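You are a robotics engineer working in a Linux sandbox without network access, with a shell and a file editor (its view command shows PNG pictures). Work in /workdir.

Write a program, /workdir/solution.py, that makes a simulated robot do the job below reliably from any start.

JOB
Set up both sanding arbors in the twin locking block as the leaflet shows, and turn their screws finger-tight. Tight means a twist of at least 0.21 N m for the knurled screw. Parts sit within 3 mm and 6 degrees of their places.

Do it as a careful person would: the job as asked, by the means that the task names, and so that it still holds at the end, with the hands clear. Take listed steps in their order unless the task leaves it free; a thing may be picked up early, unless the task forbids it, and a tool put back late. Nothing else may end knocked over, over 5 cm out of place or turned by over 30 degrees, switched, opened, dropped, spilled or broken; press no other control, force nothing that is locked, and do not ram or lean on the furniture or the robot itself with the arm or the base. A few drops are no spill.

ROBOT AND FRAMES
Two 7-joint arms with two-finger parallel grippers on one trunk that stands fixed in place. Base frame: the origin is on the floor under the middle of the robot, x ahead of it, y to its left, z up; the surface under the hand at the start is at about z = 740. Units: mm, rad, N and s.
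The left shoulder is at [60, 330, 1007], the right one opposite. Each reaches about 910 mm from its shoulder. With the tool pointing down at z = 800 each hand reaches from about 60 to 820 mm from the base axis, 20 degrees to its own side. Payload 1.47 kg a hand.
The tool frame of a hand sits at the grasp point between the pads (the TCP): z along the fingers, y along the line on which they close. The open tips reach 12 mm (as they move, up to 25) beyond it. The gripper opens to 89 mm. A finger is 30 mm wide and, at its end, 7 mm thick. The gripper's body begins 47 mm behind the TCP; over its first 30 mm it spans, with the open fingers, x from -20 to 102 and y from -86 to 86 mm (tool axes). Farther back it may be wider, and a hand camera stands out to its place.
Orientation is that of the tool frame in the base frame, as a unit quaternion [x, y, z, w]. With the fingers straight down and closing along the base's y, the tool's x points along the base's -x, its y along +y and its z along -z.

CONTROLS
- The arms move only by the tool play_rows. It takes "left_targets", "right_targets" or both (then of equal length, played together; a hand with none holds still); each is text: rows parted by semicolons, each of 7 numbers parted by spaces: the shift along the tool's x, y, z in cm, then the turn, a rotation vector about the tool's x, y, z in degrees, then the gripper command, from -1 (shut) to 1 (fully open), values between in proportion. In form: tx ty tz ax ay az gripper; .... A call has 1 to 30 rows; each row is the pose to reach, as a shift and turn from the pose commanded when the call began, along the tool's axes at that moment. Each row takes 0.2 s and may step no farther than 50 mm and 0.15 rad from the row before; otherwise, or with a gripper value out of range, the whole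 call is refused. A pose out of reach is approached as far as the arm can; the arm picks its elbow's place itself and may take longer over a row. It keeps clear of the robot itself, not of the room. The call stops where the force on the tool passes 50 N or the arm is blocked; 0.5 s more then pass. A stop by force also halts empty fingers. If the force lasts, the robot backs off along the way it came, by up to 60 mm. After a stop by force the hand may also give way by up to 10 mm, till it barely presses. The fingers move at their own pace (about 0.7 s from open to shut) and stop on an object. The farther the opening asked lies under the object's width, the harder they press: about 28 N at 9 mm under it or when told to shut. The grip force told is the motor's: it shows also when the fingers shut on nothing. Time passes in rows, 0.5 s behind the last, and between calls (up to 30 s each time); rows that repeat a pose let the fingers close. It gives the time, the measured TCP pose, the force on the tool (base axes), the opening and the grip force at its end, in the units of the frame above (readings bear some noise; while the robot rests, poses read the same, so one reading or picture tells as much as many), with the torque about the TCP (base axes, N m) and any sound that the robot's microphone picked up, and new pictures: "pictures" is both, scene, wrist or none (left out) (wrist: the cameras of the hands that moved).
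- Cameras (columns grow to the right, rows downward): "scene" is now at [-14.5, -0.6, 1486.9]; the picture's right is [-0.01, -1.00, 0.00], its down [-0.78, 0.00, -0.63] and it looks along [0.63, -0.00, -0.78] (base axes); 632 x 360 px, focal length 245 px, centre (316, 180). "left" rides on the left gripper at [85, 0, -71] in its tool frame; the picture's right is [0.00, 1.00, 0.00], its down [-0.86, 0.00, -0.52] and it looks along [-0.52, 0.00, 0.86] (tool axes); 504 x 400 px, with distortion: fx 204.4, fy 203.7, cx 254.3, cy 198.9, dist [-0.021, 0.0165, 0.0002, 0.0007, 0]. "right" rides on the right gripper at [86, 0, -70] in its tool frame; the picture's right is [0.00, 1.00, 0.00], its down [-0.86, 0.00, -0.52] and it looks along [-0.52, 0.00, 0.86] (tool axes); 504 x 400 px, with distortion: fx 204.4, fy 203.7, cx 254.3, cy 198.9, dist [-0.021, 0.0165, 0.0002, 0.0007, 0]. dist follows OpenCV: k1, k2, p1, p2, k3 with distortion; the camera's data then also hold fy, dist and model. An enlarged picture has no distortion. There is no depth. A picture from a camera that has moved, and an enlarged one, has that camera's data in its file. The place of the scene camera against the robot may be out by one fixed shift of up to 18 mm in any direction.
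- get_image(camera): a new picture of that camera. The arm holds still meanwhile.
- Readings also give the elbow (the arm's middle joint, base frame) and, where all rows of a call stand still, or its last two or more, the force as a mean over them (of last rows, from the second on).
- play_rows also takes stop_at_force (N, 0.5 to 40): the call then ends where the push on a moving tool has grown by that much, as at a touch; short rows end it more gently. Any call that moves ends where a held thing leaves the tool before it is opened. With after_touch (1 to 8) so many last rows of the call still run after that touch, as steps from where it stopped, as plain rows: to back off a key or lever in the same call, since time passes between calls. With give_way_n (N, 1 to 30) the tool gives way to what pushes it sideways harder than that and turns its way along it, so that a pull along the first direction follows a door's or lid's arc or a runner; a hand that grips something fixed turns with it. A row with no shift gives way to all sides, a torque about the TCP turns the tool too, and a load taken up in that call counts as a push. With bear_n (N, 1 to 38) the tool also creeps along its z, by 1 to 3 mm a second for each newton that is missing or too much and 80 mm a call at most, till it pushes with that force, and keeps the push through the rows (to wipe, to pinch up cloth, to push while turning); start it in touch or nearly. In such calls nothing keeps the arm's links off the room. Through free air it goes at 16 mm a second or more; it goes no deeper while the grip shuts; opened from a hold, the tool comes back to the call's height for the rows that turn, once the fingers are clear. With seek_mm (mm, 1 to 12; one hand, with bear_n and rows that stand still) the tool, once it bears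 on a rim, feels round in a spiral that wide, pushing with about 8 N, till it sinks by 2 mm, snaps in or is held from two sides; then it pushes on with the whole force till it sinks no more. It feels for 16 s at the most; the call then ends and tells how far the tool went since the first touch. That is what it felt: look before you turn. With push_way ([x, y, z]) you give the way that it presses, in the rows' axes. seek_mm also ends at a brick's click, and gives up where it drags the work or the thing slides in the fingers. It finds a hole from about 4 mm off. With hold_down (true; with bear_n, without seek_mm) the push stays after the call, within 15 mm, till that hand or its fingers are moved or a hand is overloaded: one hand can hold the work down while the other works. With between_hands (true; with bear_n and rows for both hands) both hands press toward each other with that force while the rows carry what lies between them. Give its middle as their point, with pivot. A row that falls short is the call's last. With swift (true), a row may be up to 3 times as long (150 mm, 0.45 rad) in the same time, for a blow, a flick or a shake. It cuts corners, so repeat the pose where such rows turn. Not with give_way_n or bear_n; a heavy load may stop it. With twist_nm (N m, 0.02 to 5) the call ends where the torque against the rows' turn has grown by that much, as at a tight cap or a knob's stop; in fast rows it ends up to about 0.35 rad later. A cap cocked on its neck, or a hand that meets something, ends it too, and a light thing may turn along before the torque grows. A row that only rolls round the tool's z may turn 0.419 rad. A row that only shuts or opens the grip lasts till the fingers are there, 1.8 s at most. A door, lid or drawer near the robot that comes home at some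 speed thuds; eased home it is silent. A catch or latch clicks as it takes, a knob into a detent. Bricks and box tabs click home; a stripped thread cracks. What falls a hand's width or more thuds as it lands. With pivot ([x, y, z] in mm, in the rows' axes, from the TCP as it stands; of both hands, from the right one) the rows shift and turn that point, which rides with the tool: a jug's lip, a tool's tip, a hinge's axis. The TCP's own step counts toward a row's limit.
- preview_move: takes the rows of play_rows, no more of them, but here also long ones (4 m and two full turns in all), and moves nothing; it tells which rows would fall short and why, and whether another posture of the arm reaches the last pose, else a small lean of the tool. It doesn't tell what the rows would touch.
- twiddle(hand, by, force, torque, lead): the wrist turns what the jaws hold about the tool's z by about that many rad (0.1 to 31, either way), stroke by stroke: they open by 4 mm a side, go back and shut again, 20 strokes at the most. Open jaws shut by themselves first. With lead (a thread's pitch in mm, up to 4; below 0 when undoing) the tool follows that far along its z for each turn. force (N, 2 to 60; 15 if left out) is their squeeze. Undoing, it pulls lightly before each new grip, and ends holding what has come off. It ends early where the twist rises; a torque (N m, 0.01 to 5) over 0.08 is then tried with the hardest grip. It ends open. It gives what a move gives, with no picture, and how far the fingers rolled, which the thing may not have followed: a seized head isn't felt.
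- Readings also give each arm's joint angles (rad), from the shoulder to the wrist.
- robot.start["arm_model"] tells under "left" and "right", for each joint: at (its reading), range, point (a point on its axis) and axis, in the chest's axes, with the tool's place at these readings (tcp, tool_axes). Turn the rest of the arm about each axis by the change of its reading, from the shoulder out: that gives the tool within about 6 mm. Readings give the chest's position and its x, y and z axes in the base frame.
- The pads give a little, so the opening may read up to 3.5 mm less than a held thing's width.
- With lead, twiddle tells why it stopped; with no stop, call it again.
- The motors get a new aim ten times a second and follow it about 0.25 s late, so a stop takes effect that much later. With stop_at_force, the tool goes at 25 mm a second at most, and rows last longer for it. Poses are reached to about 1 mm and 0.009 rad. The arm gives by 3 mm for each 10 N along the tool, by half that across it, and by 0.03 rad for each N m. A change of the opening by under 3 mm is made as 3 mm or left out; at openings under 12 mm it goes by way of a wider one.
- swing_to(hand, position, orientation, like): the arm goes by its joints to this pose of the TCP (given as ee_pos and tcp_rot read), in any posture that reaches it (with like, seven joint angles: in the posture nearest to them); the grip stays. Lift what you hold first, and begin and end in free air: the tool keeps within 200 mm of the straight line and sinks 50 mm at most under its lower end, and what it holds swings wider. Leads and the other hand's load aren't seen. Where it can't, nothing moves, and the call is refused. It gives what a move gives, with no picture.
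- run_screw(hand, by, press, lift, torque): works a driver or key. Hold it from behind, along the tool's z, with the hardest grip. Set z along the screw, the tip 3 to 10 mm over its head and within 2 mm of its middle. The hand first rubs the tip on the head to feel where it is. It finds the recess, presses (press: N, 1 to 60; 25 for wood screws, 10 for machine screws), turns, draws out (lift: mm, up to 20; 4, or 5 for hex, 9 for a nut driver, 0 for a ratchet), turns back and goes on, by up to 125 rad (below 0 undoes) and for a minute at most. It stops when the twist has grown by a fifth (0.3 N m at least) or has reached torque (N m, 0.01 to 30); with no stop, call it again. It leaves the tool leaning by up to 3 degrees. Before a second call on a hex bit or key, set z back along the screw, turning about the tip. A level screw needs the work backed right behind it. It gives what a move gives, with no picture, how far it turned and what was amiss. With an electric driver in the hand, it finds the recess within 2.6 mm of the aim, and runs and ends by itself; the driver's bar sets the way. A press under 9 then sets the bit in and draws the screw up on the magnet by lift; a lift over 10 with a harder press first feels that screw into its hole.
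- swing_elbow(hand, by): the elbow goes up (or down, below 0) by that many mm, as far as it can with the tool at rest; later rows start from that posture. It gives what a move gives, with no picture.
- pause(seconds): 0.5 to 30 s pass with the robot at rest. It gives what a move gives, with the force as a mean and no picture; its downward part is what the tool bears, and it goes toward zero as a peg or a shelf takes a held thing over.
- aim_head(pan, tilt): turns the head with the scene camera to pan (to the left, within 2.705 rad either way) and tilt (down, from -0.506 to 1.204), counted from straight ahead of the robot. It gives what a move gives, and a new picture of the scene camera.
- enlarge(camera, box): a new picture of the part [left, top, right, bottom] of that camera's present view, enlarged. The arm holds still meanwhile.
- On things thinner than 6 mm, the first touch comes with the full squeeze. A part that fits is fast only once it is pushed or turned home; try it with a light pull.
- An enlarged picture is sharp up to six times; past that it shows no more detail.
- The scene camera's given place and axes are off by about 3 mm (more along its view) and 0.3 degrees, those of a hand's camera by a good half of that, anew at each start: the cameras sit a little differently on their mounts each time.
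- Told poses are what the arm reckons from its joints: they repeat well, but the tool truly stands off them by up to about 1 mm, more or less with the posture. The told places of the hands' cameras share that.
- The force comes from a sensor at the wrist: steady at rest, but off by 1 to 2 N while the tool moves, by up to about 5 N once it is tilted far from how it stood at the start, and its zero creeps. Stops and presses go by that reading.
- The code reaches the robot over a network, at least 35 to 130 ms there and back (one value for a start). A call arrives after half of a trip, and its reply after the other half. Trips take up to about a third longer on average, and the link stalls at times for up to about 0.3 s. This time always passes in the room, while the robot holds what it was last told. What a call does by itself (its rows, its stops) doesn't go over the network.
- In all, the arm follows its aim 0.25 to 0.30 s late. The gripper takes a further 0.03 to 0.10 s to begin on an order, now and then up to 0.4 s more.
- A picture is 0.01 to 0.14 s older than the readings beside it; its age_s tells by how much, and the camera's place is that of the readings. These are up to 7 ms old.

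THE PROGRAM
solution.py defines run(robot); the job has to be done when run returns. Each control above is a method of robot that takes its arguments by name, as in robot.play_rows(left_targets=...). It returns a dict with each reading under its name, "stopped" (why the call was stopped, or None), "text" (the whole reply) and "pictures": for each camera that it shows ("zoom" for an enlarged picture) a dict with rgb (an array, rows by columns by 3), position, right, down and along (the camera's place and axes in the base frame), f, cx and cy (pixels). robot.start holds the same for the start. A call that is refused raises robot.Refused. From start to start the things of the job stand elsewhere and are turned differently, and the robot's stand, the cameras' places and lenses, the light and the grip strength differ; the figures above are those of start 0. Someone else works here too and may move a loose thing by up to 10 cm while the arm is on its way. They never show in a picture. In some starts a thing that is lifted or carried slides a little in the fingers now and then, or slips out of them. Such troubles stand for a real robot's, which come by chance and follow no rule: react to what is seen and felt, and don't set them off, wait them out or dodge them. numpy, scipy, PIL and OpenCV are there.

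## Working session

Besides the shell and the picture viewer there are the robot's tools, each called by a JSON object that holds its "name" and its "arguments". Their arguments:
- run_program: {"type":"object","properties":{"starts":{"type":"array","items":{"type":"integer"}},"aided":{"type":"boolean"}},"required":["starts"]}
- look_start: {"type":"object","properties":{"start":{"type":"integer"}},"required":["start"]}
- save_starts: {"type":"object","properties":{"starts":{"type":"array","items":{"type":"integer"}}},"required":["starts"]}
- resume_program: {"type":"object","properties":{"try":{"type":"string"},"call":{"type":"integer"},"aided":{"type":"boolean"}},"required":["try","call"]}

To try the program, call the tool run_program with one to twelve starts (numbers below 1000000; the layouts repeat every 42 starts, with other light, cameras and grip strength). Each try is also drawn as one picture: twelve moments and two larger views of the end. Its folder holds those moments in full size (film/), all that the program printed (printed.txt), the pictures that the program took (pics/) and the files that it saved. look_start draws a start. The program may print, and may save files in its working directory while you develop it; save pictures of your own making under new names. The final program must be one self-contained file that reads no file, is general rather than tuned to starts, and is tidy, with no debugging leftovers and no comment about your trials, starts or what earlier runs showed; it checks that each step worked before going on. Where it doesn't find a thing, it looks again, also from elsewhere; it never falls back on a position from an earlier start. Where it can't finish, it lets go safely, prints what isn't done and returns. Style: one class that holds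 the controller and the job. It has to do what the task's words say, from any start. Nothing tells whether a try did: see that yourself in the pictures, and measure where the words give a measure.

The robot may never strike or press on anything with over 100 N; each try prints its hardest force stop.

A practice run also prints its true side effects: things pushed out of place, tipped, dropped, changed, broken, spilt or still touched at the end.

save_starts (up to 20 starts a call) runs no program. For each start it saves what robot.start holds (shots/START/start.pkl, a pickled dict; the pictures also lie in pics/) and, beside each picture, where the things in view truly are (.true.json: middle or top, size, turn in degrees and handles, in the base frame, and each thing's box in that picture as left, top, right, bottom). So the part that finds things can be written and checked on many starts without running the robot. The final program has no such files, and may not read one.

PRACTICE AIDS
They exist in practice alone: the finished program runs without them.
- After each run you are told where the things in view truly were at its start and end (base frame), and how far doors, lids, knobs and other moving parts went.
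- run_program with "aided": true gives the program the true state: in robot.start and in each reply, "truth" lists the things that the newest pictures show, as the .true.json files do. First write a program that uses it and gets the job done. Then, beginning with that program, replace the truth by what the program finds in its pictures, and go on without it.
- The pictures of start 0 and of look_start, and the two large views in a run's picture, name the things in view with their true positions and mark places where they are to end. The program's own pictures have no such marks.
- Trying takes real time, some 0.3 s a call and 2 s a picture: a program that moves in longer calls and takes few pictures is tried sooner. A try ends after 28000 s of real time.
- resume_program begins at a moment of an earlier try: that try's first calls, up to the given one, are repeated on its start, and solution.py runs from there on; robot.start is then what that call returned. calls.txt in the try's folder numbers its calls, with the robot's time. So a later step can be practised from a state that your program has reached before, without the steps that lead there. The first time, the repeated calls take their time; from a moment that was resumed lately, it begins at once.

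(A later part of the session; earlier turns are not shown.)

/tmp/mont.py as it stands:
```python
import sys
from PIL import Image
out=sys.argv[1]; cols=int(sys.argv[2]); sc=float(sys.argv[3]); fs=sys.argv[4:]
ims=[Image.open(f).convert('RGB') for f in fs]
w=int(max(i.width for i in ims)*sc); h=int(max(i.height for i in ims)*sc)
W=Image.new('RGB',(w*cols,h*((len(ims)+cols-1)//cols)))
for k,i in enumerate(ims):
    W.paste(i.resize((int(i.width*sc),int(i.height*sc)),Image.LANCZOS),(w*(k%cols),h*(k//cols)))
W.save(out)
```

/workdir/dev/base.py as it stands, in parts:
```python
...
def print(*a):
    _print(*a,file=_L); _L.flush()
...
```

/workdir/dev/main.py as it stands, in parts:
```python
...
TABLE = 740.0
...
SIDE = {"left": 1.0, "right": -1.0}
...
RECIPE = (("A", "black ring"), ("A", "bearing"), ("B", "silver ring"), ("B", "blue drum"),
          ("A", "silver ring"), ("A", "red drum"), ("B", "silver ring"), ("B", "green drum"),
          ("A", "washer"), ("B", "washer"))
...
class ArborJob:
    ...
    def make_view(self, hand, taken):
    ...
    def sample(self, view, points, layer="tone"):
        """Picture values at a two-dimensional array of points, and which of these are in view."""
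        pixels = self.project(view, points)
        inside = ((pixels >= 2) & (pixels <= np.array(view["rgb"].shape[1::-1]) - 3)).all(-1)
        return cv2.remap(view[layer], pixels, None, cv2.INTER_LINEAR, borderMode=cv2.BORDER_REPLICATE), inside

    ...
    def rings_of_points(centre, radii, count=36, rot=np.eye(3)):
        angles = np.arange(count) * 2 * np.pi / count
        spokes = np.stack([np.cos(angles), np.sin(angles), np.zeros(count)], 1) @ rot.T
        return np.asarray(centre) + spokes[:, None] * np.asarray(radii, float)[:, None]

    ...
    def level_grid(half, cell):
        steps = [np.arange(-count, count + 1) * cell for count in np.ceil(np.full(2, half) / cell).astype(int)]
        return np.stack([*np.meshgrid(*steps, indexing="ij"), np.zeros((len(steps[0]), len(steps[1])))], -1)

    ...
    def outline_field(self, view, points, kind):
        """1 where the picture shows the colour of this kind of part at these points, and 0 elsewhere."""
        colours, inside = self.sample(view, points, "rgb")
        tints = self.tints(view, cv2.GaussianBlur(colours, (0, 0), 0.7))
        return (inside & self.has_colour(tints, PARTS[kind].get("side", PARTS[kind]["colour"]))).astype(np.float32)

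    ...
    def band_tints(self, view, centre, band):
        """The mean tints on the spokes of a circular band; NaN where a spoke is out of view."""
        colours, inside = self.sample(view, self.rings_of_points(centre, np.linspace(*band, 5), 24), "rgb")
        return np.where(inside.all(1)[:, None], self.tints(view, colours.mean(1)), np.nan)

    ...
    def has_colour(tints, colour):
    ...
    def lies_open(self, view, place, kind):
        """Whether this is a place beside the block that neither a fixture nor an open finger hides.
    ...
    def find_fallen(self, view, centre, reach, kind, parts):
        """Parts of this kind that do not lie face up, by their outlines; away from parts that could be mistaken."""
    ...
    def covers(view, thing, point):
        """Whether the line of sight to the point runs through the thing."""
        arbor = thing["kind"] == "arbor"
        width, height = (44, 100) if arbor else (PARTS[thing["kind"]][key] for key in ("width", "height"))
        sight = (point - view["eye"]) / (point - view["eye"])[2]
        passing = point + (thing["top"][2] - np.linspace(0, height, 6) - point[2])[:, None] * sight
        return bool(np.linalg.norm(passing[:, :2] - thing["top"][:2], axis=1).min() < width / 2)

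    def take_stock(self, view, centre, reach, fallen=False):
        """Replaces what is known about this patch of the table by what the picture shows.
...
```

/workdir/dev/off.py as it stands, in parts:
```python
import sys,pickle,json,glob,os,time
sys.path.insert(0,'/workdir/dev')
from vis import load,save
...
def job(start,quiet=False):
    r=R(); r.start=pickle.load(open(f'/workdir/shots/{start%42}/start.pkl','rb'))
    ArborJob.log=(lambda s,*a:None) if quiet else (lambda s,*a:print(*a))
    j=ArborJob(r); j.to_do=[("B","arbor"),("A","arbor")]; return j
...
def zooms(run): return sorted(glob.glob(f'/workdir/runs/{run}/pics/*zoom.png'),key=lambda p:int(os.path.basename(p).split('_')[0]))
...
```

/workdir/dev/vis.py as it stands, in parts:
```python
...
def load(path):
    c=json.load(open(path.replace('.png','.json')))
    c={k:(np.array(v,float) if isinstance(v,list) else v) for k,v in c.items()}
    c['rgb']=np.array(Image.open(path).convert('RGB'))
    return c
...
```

```bash
cd /workdir
ls runs/048_start188/pics/*zoom.png | tail -18 | xargs -n1 basename | tr '\n' ' '; python3 /tmp/mont.py /tmp/m.png 4 0.8 $(ls runs/048_start188/pics/*zoom.png | tail -16)
```

```text
132_zoom.png 135_zoom.png 140_zoom.png 144_zoom.png 149_zoom.png 154_zoom.png 169_zoom.png 173_zoom.png 175_zoom.png 177_zoom.png 181_zoom.png 184_zoom.png 188_zoom.png 193_zoom.png 198_zoom.png 202_zoom.png 206_zoom.png 209_zoom.png 
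```

View /tmp/m.png

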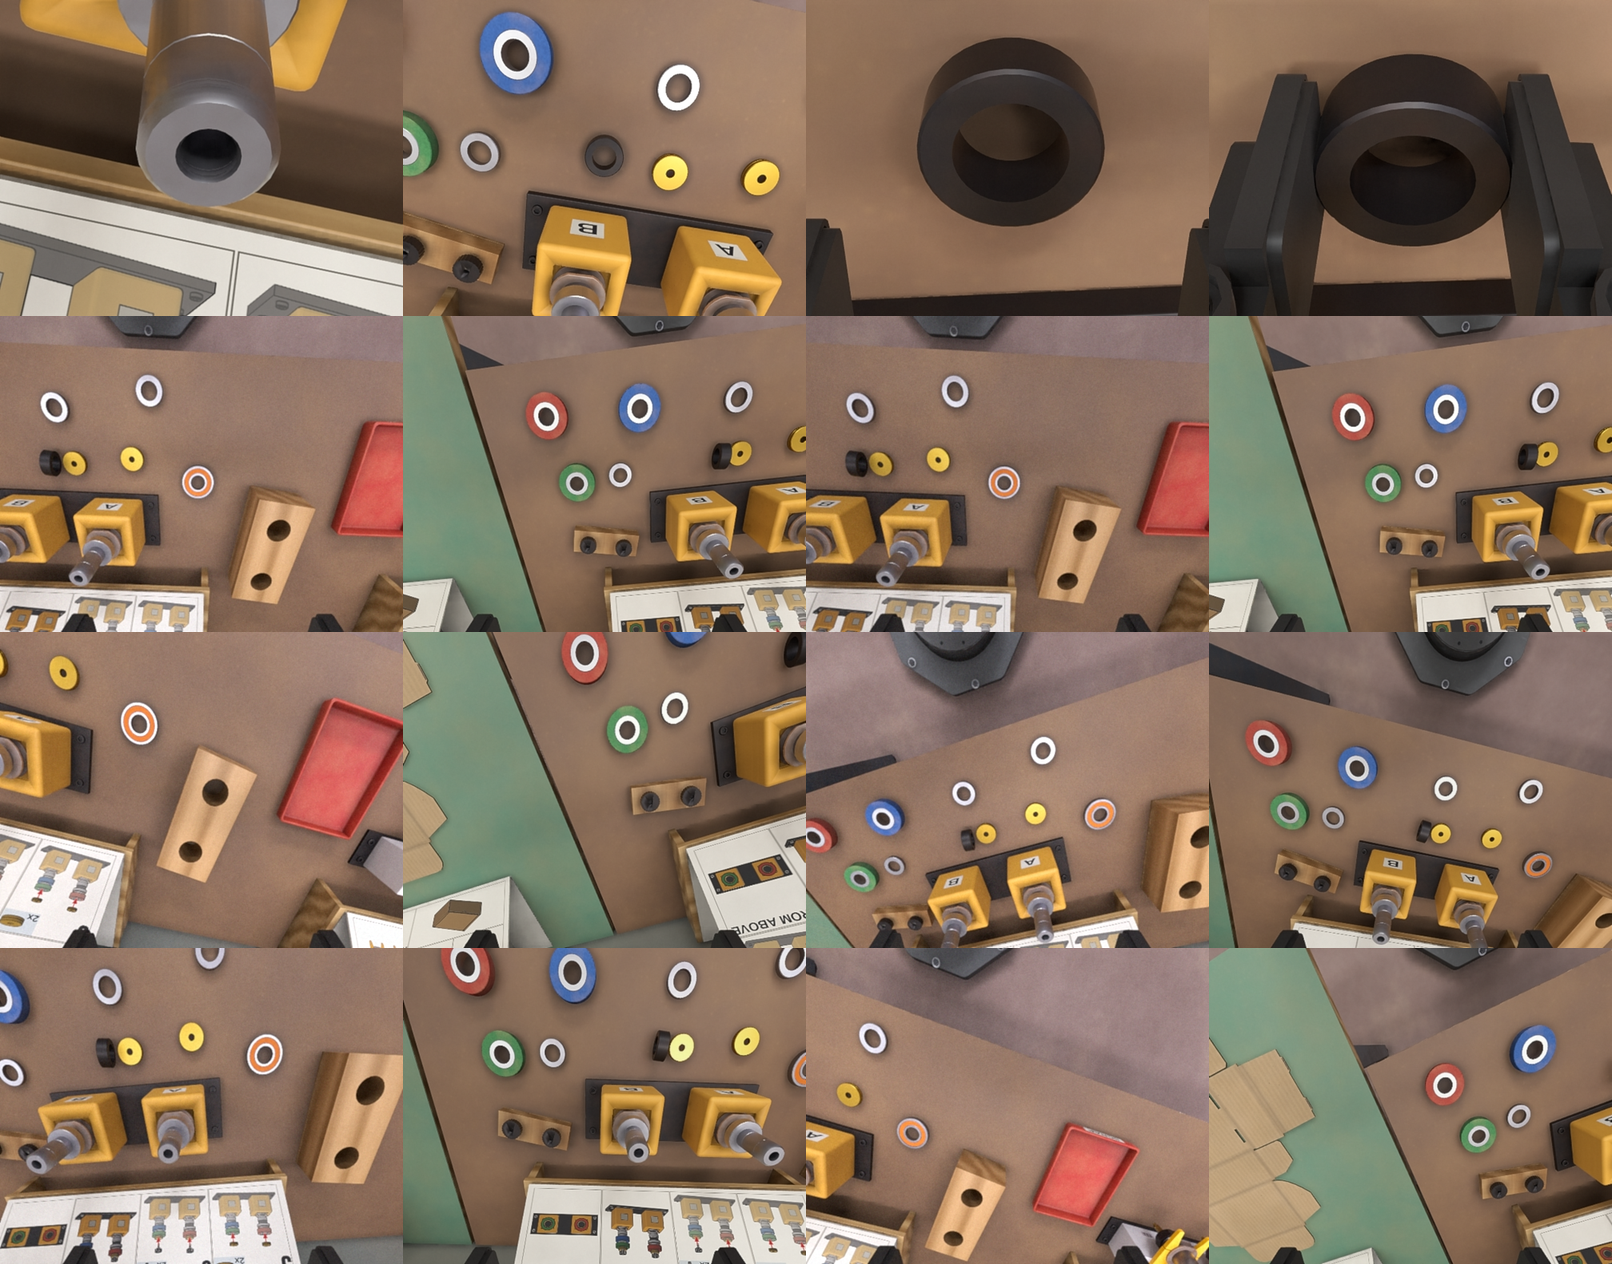

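```bash
cd /workdir; cat > /tmp/t4.py <<'EOF'
import sys; sys.path.insert(0,'/workdir/dev')
from off import *
def anyview(j,f,h):
    return j.make_view(h,load(f))
run='048_start188'; kind='black ring'
j=job(0,True); Z=zooms(run)
for f,h in zip(Z[:2],SIDE):
    v=anyview(j,f,h); x,y=v['tcp'][0]+25,v['tcp'][1]
    patch = j.rings_of_points([x - 40, y, TABLE], np.linspace(10, 110, 40), 120)
    colours, inside = j.sample(v, patch, "rgb"); logs = np.log(colours[inside] + 5)
    brown = (np.abs(logs[:, 0] - logs[:, 1] - 0.26) < 0.16) & (np.abs(logs[:, 2] - logs[:, 1] + 0.24) < 0.16)
    j.table_colour[h] = np.median(colours[inside][brown if brown.mean() > 0.15 else slice(None)], 0)
print(j.table_colour)
j.sockets={'A':np.array([598.,49,828]),'B':np.array([598.,-83,828])}; j.to_do=[*RECIPE,('A','screw')]
ov=[]
for i,f in enumerate(Z[-10:]):
    v=anyview(j,f,list(SIDE)[i%2]); ov.append((v,np.array([v['tcp'][0]+45,v['tcp'][1],TABLE]),np.array([250.,300])))
    j.take_stock(*ov[-1])
print([(t['kind'],t['top'][:2].round().tolist(),round(t['score'],2)) for t in j.things])
ims=[]
for v,c,reach in ov:
    grid = j.level_grid(reach, 1.5) + [*c[:2], TABLE + 20]
    field = j.outline_field(v, grid, kind)
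    blobs = cv2.GaussianBlur(field, (0, 0), 5) - cv2.GaussianBlur(field, (0, 0), 15)
    near=np.linalg.norm(grid[...,:2]-[508,-43],axis=-1)<15
    if near.any():
        k=np.argmax(np.where(near,blobs,-1)); p=grid.reshape(-1,3)[k]
        around = j.band_tints(v, p, np.add((10, 16), 18))
        print(v['hand'],p.round(),'blob',blobs.ravel()[k].round(2),'cov',[t['kind'] for t in j.things if j.covers(v,t,p)],'open',j.lies_open(v,p,kind),'wood',j.has_colour(around,'wood').mean().round(2),np.isfinite(around).all(),'tint',np.nanmedian(j.band_tints(v,p,(0,6)),0), 'around',np.nanmedian(around,0), [round(t['score'],2) for t in j.find_fallen(v,c,reach,kind,j.things)])
        g=j.level_grid(60,0.5)+[508,-43,760]
        ims.append(np.vstack([j.sample(v,g,'rgb')[0][...,::-1].astype(np.uint8),np.repeat(255*j.outline_field(v,g,kind)[...,None],3,2).astype(np.uint8)]))
cv2.imwrite('/tmp/m.png',np.hstack(ims))
EOF
python3 /tmp/t4.py
```

```text
{'left': array([151.66, 120.38, 102.62], dtype=float32), 'right': array([132.94, 104.62,  84.16], dtype=float32)}
[('silver ring', [436.0, -24.0], 0.99), ('screw', [502.0, -46.0], 0.46), ('bearing', [530.0, 176.0], 0.97), ('silver ring', [412.0, 107.0], 0.99), ('washer', [500.0, 75.0], 0.95), ('bearing', [727.0, 285.0], 0.51), ('blue drum', [436.0, -160.0], 1.0), ('red drum', [432.0, -288.0], 1.0), ('green drum', [526.0, -260.0], 0.99), ('silver ring', [522.0, -192.0], 0.99), ('screw', [622.0, -256.0], 0.76), ('screw', [634.0, -196.0], 0.75)]
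left [507. -42. 760.] blob 0.63 cov ['screw'] open True wood 0.83 True tint [-1.27  0.09 -0.08] around [-0.2   0.2  -0.21] [0.75, 0.48]
right [507. -43. 760.] blob 0.63 cov ['screw'] open True wood 0.79 True tint [-1.04  0.1  -0.02] around [-0.01  0.19 -0.18] []
right [510. -49. 760.] blob 0.62 cov ['screw'] open True wood 0.46 False tint [-1.1   0.03  0.04] around [-0.04  0.19 -0.17] []
left [507. -43. 760.] blob 0.6 cov ['screw'] open True wood 0.79 True tint [-0.44  0.03 -0.  ] around [-0.01  0.2  -0.19] []
right [508. -43. 760.] blob 0.56 cov ['screw'] open True wood 0.79 True tint [-0.4   0.03  0.02] around [ 0.01  0.18 -0.17] []
left [508. -42. 760.] blob 0.65 cov ['screw'] open True wood 0.83 True tint [-0.62  0.04 -0.03] around [-0.09  0.19 -0.18] [0.69, 0.54]
right [507. -42. 760.] blob 0.58 cov ['screw'] open True wood 0.83 True tint [-0.35  0.04 -0.  ] around [ 0.06  0.17 -0.15] []
right [495. -47. 760.] blob -0.0 cov ['screw'] open True wood 0.29 False tint [nan nan nan] around [-0.02  0.2  -0.19] []/tmp/t4.py:29: RuntimeWarning: All-NaN slice encountered
  print(v['hand'],p.round(),'blob',blobs.ravel()[k].round(2),'cov',[t['kind'] for t in j.things if j.covers(v,t,p)],'open',j.lies_open(v,p,kind),'wood',j.has_colour(around,'wood').mean().round(2),np.isfinite(around).all(),'tint',np.nanmedian(j.band_tints(v,p,(0,6)),0), 'around',np.nanmedian(around,0), [round(t['score'],2) for t in j.find_fallen(v,c,reach,kind,j.things)])
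```

View /tmp/m.png

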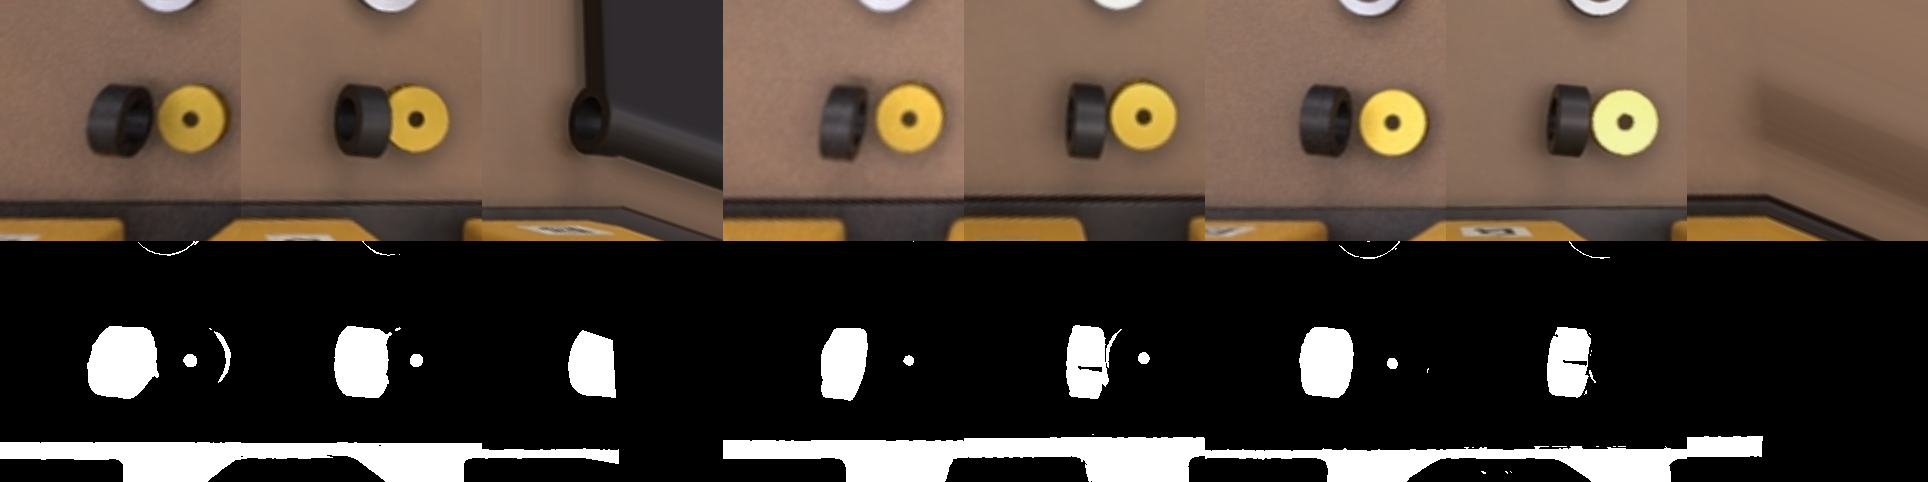

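```bash
cd /workdir; cmp solution.py dev/final_v14.py && echo same_final; cmp dev/main.py dev/main_v14.py && echo same_main; ls; grep -n "def " dev/main.py
```

```text
same_final
same_main
__pycache__
dev
pics
runs
shots
solution.py
start0
117:    def __init__(self, robot):
141:    def pose(self, hand):
145:    def place_of(self, hand):
149:    def turn(axis, degrees):
152:    def attitude(self, yaw, lean=0.0):
156:    def wrist_yaw(self, hand, place, roll=20.0):
160:    def leaning_yaw(self, hand, place, lean):
164:    def spare_reach(self, hand, place, rot):
171:    def ceiling(self, hand, place, rot, z):
177:    def drawn_in(self, hand, place, rots=(DOWN,)):
184:    def nearer_hand(self, place):
187:    def least_lean(self, hand, place, yaw, spare):
192:    def stances(self, hand, place):
198:    def yaw_of(self, hand):
206:    def tip_length(opening):
210:    def play(self, hand, poses, **options):
233:    def line_of_poses(self, hand, place, yaw, lean, step, rot):
245:    def glide(self, hand, place, yaw=None, lean=0.0, step=40.0, rot=None, **options):
255:    def move(self, hand, place, yaw=None, lean=0.0, step=40.0, rot=None):
268:    def stay(self, hand, rows=1, **options):
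271:    def lower(self, hand, z, force, step=5.0):
276:    def descend(self, hand, place, step=5.0):
281:    def press(self, hand, force, **options):
285:    def swivel(self, hand, axis, degrees):
292:    def rise(self, hand, z, step=30.0):
297:    def travel(self, hand, place, yaw=None, lean=0.0, over=TRAVEL_Z):
312:    def cross(self, hand, place, yaw, lean):
322:    def park(self, hand):
328:    def is_tangled(self, hand, limit):
333:    def untangle(self, hand):
345:    def set_fingers(self, hand, opening):
350:    def grasp(self, hand, width, yaw, lean, soft=False):
360:    def holds(self, hand):
364:    def reserve_clear_place(self, hand, lean):
380:    def put_back(self, hand):
396:    def read_mount(self, hand):
404:    def picture(self, hand, point, span):
417:    def make_view(self, hand, taken):
430:    def project(view, points):
434:    def sample(self, view, points, layer="tone"):
441:    def pixel_size(view, point):
445:    def rings_of_points(centre, radii, count=36, rot=np.eye(3)):
451:    def level_grid(half, cell):
456:    def at_height(view, points, z):
461:    def outline_field(self, view, points, kind):
467:    def edge_field(self, view, centre, half, cell):
478:    def match_rims(self, view, centre, reach, rims, least):
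497:    def rim_points(self, view, centre, rot, rims, reach):
519:    def fit_rims(self, view, centre, rims, z_doubt=0.0, tilt_doubt=0.0, rot=np.eye(3)):
525:        def pose_of(values):
528:        def gaps(values, points):
535:        def residuals(values, points, scale):
549:    def locate(self, view, centre, reach, rims, z_doubt=0.0, tilt_doubt=0.0, least=0.2):
562:    def locate_over(self, view, foot, heights, rims):
571:    def tints(self, view, colours):
576:    def band_tints(self, view, centre, band):
582:    def has_colour(tints, colour):
596:    def colour_share(self, view, centre, band, colour):
600:    def looks_like(self, view, top, kind):
605:    def block_middle(self):
608:    def in_block_frame(self, points):
615:    def block_yaw(self):
619:    def is_hidden(self, eye, point, margin=0.0):
624:    def sees(self, hand, point):
628:    def find_sockets(self, view, centre, reach):
639:    def find_arbors(self, view, centre, reach):
650:    def lies_open(self, view, place, kind):
659:    def find_parts(self, view, centre, reach):
679:    def find_fallen(self, view, centre, reach, kind, parts):
697:    def outline_gains(self, view, kind, middle, axis, shape, cell):
713:    def rests(kind, step):
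724:    def fit_outline(self, views, near, kind, cell):
741:    def covers(view, thing, point):
749:    def take_stock(self, view, centre, reach, fallen=False):
761:        def is_outdated(thing):
776:    def is_loose(self, kind):
780:    def overview(self, hand, x, y):
795:    def survey(self, ahead=-55.0, aside=200.0):
807:    def known(self, kind):
811:    def search(self, found):
822:    def box_distance(points, middle, half, top):
828:    def post_distance(points, middle, radius, top):
832:    def stand_distance(self, points, kind, half, height):
840:    def fixture_distance(self, points):
854:    def clearance(self, points, ignoring):
866:    def hand_points(cls, opening):
878:    def grip_place(self, kind, top, rot):
888:    def grasp_merit(self, hand, thing, place, yaw, lean, opening):
898:    def grasp_rolls(self, hand, thing):
906:    def plan_grasp(self, hand, thing, name):
924:    def flats_yaw(self, view, top):
945:    def look_at_arbor(self, hand, top):
964:    def plan_carry(self, hand, arbor, name, twist):
980:    def next_arbor(self, name):
988:    def seat_arbor(self, name):
1014:    def follow_arbor(self, hand):
1026:    def insert_arbor(self, hand, socket, yaw, lean):
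1042:    def check_arbor(self, hand, name):
1057:    def calibrate(self, hand, top):
1070:        def residuals(values):
1085:    def measure_sockets(self, hand):
1092:    def stack_top_height(self, name):
1095:    def arbor_top(self, name):
1098:    def arbor_stance(self, hand, name, lean=None):
1104:    def look_down_on(self, hand, name):
1110:    def measure_spindle(self, hand, name):
1125:    def find_part(self, kind):
1133:    def choose(self, name, kind):
1148:    def approach(self, hand, thing, name):
1160:    def is_fallen(self, thing):
1164:    def study(self, hand, thing, kind, overview):
1176:    def measure_part(self, hand, thing, kind, earlier_views):
1197:    def take_part(self, hand, kind, thing, name):
1229:    def note_held(self, hand, kind, top, axis):
1236:    def turn_over(self, giver, name, kind):
1270:    def part_hands(self, rooms):
1284:    def view_held(self, hand, kind, expected):
1301:    def fetch(self, name, kind):
1317:    def line_up(self, hand, name, kind, mouth, length):
1334:    def slide_on(self, hand, name, kind):
1351:    def work_down(self, hand, spindle, seated):
1359:    def free_part(self, hand, name, kind, gap):
1373:    def grip_in_place(self, hand, kind):
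1378:    def feel_part(self, hand, name, kind):
1390:    def bring_home(self, hand, name, kind):
1409:    def check_washer(self, hand, name):
1420:    def put_on(self, name, kind):
1437:    def start_screw(self, name):
1456:    def screw_stance(self, hand, name):
1463:    def find_screw_head(self, hand, name):
1479:    def turn_screw(self, hand, top, degrees):
1486:    def firm_up(self, hand, top):
1497:    def run_down(self, hand):
1505:    def run_down_leaning(self, hand, top):
1518:    def fasten(self, name):
1546:    def recover(self, setback):
1554:    def attempt(self, name, kind):
1574:    def stand_clear(self):
1581:    def run(self):
1598:def run(robot):
```

```bash
cd /workdir; cat /tmp/t4.py; cat /tmp/p.py; cat dev/probe.py; cat dev/build.sh; cat /tmp/ed.py
```

```text
import sys; sys.path.insert(0,'/workdir/dev')
from off import *
def anyview(j,f,h):
    return j.make_view(h,load(f))
run='048_start188'; kind='black ring'
j=job(0,True); Z=zooms(run)
for f,h in zip(Z[:2],SIDE):
    v=anyview(j,f,h); x,y=v['tcp'][0]+25,v['tcp'][1]
    patch = j.rings_of_points([x - 40, y, TABLE], np.linspace(10, 110, 40), 120)
    colours, inside = j.sample(v, patch, "rgb"); logs = np.log(colours[inside] + 5)
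    brown = (np.abs(logs[:, 0] - logs[:, 1] - 0.26) < 0.16) & (np.abs(logs[:, 2] - logs[:, 1] + 0.24) < 0.16)
    j.table_colour[h] = np.median(colours[inside][brown if brown.mean() > 0.15 else slice(None)], 0)
print(j.table_colour)
j.sockets={'A':np.array([598.,49,828]),'B':np.array([598.,-83,828])}; j.to_do=[*RECIPE,('A','screw')]
ov=[]
for i,f in enumerate(Z[-10:]):
    v=anyview(j,f,list(SIDE)[i%2]); ov.append((v,np.array([v['tcp'][0]+45,v['tcp'][1],TABLE]),np.array([250.,300])))
    j.take_stock(*ov[-1])
print([(t['kind'],t['top'][:2].round().tolist(),round(t['score'],2)) for t in j.things])
ims=[]
for v,c,reach in ov:
    grid = j.level_grid(reach, 1.5) + [*c[:2], TABLE + 20]
    field = j.outline_field(v, grid, kind)
    blobs = cv2.GaussianBlur(field, (0, 0), 5) - cv2.GaussianBlur(field, (0, 0), 15)
    near=np.linalg.norm(grid[...,:2]-[508,-43],axis=-1)<15
    if near.any():
        k=np.argmax(np.where(near,blobs,-1)); p=grid.reshape(-1,3)[k]
        around = j.band_tints(v, p, np.add((10, 16), 18))
        print(v['hand'],p.round(),'blob',blobs.ravel()[k].round(2),'cov',[t['kind'] for t in j.things if j.covers(v,t,p)],'open',j.lies_open(v,p,kind),'wood',j.has_colour(around,'wood').mean().round(2),np.isfinite(around).all(),'tint',np.nanmedian(j.band_tints(v,p,(0,6)),0), 'around',np.nanmedian(around,0), [round(t['score'],2) for t in j.find_fallen(v,c,reach,kind,j.things)])
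        g=j.level_grid(60,0.5)+[508,-43,760]
        ims.append(np.vstack([j.sample(v,g,'rgb')[0][...,::-1].astype(np.uint8),np.repeat(255*j.outline_field(v,g,kind)[...,None],3,2).astype(np.uint8)]))
cv2.imwrite('/tmp/m.png',np.hstack(ims))
class P(Probe):
    def stack_top_height(self, name):
        return super().stack_top_height(name) - 1.5
def run(robot):
    j = P(robot, {'left': 89.0, 'right': 89.0},
              {'left': np.array([1.03, -0.17, 1.45, 0.1, -0.07, 0]), 'right': np.array([1.13, -0.62, -2.71, -0.1, -0.18, 0.02])},
              {'A': np.array([598.8, 49.3, 828]), 'B': np.array([598.3, -83.0, 828])})
    j.table_colour = {}
    for name, kind in RECIPE: j.stacks[name].append(kind)
    j.stands = {'screw': [np.array([631., -249, 783]), np.array([663, -300, 783])], 'arbor': [np.array([542., 242, 921]), np.array([631., 234, 921])]}
    j.to_do = [('A', 'screw'), ('B', 'screw'), *RECIPE[:8]]
    try:
        j.survey()
        for _ in range(2):
            j.attempt(*j.to_do[0]); j.to_do.pop(0)
    except Exception as e:
        import traceback; traceback.print_exc()
    j.stand_clear()

class Probe(ArborJob):
    def __init__(self, robot, opening, errors=None, sockets=None):
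        self.robot = robot
        st = dict(robot.start); pics = {h: robot.get_image(camera=h)['pictures'][h] for h in SIDE}
        self.state = robot.pause(seconds=0.5)
        self.aim = {h: self.pose(h) for h in SIDE}
        self.opening = dict(opening); self.held = {h: None for h in SIDE}
        self.roll_zero = {'left': -2.4, 'right': -2.4}
        self.shoulder = {h: np.array([60, 330 * SIDE[h], 1007.]) for h in SIDE}
        self.mount = {}
        for hand in SIDE:
            picture = pics[hand]; place, rot = self.pose(hand)
            axes = np.array([picture["right"], picture["down"], picture["along"]], float)
            self.mount[hand] = dict(place=rot.T @ (np.array(picture["position"]) - place), axes=axes @ rot,
                    f=picture["f"], cx=picture["cx"], cy=picture["cy"], size=picture["rgb"].shape[1::-1])
        self.camera_error = {h: np.r_[e[:3], np.radians(e[3:])] for h, e in (errors or {}).items()}
        self.table_colour = {h: np.array([150., 115, 90]) for h in SIDE}
        self.sockets = sockets or {'A': np.array([598., 49, 828]), 'B': np.array([598., -82.5, 828])}
        self.spindles = {hand: {} for hand in SIDE}
        self.stacks = {"A": [], "B": []}
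        self.overviews = []; self.things = []; self.stands = {}; self.to_do = []; self.failed_grasps = []
        self.placed_by = None
#!/bin/bash
cd /workdir
if [ "$1" = final ]; then grep -v '#DBG$' dev/main.py > solution.py; else cat dev/main.py dev/dbg.py $1 > solution.py; fi
python3 -m py_compile solution.py
import re
s=open('/workdir/dev/main.py').read()
def sub(a,b):
    global s
    assert s.count(a)==1,(s.count(a),a)
    s=s.replace(a,b)
def rep(start,end,new):
    global s
    i=s.index(start); j=s.index(end,i)
    s=s[:i]+new+s[j:]
def done(): open('/workdir/dev/main.py','w').write(s)
```

```bash
cd /workdir; sed -n 1,140p dev/main.py
```

```text
"""Sets up the two sanding arbors in the twin locking block as the leaflet shows.

Lengths are in mm and angles in degrees unless a name says otherwise.
"""
from contextlib import suppress
from functools import cache
from itertools import product

import cv2
import numpy as np
from scipy.ndimage import gaussian_filter1d, maximum_filter, uniform_filter1d
from scipy.optimize import least_squares
from scipy.spatial.transform import Rotation

TABLE = 740.0
UP = np.array([0.0, 0.0, 1.0])
DOWN = np.diag([-1.0, 1.0, -1.0])
SIDE = {"left": 1.0, "right": -1.0}
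OTHER = {"left": "right", "right": "left"}

# Loose parts. rims: (radius, depth under the top) of the edges that show from above.
# band: the radii between which the top has its colour. side: the colour of its outline, where that is another.
DRUM_RIMS = ((11.15, 0), (16.75, 0))
PARTS = {
    "red drum": dict(width=56, height=20, rims=DRUM_RIMS, band=(19, 25), colour="red"),
    "blue drum": dict(width=56, height=20, rims=DRUM_RIMS, band=(19, 25), colour="blue"),
    "green drum": dict(width=56, height=18, rims=DRUM_RIMS, band=(19, 25), colour="green"),
    "bearing": dict(width=50, height=12, rims=((11.2, 0), (21.35, 0), (24.15, 0)), band=(16, 19.5), colour="orange",
                    side="grey"),
    "silver ring": dict(width=36, height=9, rims=((11.15, 0), (17.25, 0)), band=(12.7, 16), colour="steel",
                        side="grey"),
    "black ring": dict(width=36, height=15, rims=((11.15, 0), (17.85, 0), (17.85, 14.5)), band=(12.7, 16),
                       colour="black", side="dark"),
    "washer": dict(width=34, height=10, rims=((4.45, 0), (16.2, 0)), band=(7, 14), colour="yellow"),
    "upturned washer": dict(width=34, height=10, rims=((11.3, 0), (16.4, 0)), band=(12.5, 15.5), colour="yellow"),
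    "screw": dict(width=28, height=17, rims=((3.1, 0), (13.75, 0), (13.75, 12)), band=(6, 11), colour="black",
                  side="dark"),
    "upturned screw": dict(width=28, height=20, grip=8),
    "lying screw": dict(width=28, height=17.6),
}
RIMMED = [kind for kind, part in PARTS.items() if "rims" in part]
# Colours as (hue, its tolerance, least saturation) in the plane of log(red/green) and log(blue/green).
HUES = {"red": (-14, 24, 0.35), "blue": (125, 35, 0.25), "green": (-135, 35, 0.25),
        "orange": (-55, 22, 0.42), "yellow": (-80, 24, 0.55), "wood": (-48, 16, 0.17)}
# The leaflet's steps 3 to 5, in their order.
RECIPE = (("A", "black ring"), ("A", "bearing"), ("B", "silver ring"), ("B", "blue drum"),
          ("A", "silver ring"), ("A", "red drum"), ("B", "silver ring"), ("B", "green drum"),
          ("A", "washer"), ("B", "washer"))
# A part that lies on its rim is taken by its upper half, and no more of its height counts.
PARTS.update({"lying " + kind: dict(width=PARTS[kind]["width"], height=PARTS[kind]["width"] / 2 + 9)
              for _, kind in RECIPE})

SOCKET_RIMS = ((16.3, 0), (20.75, 0))
SOCKET_Z = TABLE + 88
SOCKET_PITCH = 132.0
SPINDLE_RIMS = ((4.97, 0), (9.55, 0))
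COLLAR_RIMS = ((18.3, 59.5),)
SPINDLE_LENGTH = 59.5
ARBOR_STAND_TOP = TABLE + 181     # top of an arbor that stands in its stand
ARBOR_SEATED_TOP = TABLE + 189    # and of one that is locked in the block
ARBOR_GRIP = 26.0                 # how far under its top an arbor is gripped
SCREW_STAND_TOP = TABLE + 43      # top of a screw that stands in its stand
SCREW_LENGTH = 37.0
# The screw as cylinders: radius, and from where to where along its axis, from the middle of its head.
SCREW_SHAPE = ((13.8, 6, -6), (8.0, -6, -11), (4.0, -11, -31))
# The ways in which a screw comes to rest: the tilt of its axis, and the height of the middle of its head.
SCREW_RESTS = {"screw": (0, 31.0), "upturned screw": (180, 6.0), "lying screw": (67, 15.2)}
SCREW_STAND_HEIGHT = 26.0
THREAD_PITCH = 1.25
TIGHT_NM = 0.27                   # the job asks for 0.21; the rest allows for the wrist sensor
FIRM_NM = 0.4                     # about the most that the fingers can pass on
SNUG_NM = 0.35                    # where twiddling ends and the slow, measured strokes begin
RESISTING_NM = 0.15               # more than a free-running screw takes
SOFT_SQUEEZE = 5.0
SOUND_FIT = 0.33                  # the share of its rims that fits where a part is level
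SEATED_WITHIN = 2.4               # how far above its place the finger tips may feel a part that is down
# Where a part's rims seem to be in the fingers, from their true place, in the tool frame.
HELD_BIAS = np.array([0.9, 0.0, -1.0])
SQUEEZED_BIAS = np.array([-1.7, 0.0, 1.4])
TRAVEL_Z = TABLE + 270
WORK_SPACE = (600.0, 0.0)
MEETING = np.array([490.0, 0.0, TABLE + 360])
STROKE = 120.0                    # how far the wrist turns a screw with one grip
# Leans of the hand: the easy ones, either way, and those that point it outward to reach farther.
LEANS = (0.0, 12.0, -12.0, 24.0, -24.0)
OUTWARD_LEANS = (0.0, 12.0, 18.0, 24.0, 30.0, 36.0, 42.0, 48.0, 54.0, 60.0)
LAYING_LEAN = 54.0                # the lean with which a part that was taken from its rim is laid on its face

# The arm: shoulder to wrist when stretched, and the wrist's place behind and beside the TCP.
ARM_SPAN, WRIST_BEHIND, WRIST_BESIDE = 651.0, 247.0, 76.0
FOLDED_SPARE = 340.0              # with more reach to spare than this, the arm is folded up tightly


class Setback(Exception):
    """A step did not work and may be tried again."""


class Missing(Setback):
    """A thing is not where it was."""


class Slipped(Missing):
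    """A thing has left the fingers."""


class Astray(Missing):
    """A part is not on the arbor where it was let go."""


class GiveUp(Exception):
    """The job cannot be carried on."""


class ArborJob:
    """Controls both arms, reads their cameras and carries out the leaflet's steps."""

    def __init__(self, robot):
        self.robot = robot
        self.state = robot.start
        self.aim = {hand: self.pose(hand) for hand in SIDE}
        self.opening = {hand: 89.0 for hand in SIDE}
        self.held = {hand: None for hand in SIDE}
        self.roll_zero = {hand: self.state[hand + "_joint angles"][6] for hand in SIDE}
        self.shoulder = {hand: np.add(self.state["chest position"], self.state["arm_model"][hand]["point"][0])
                         for hand in SIDE}
        self.mount = {hand: self.read_mount(hand) for hand in SIDE}
        self.camera_error = {}
        self.table_colour = {}
        self.sockets = {}
        self.spindles = {hand: {} for hand in SIDE}
        self.stacks = {"A": [], "B": []}
        self.overviews = []
        self.things = []
        self.stands = {}
        self.to_do = []
        self.failed_grasps = []
        self.placed_by = None

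    # ------------------------------------------------------------------ moving
```

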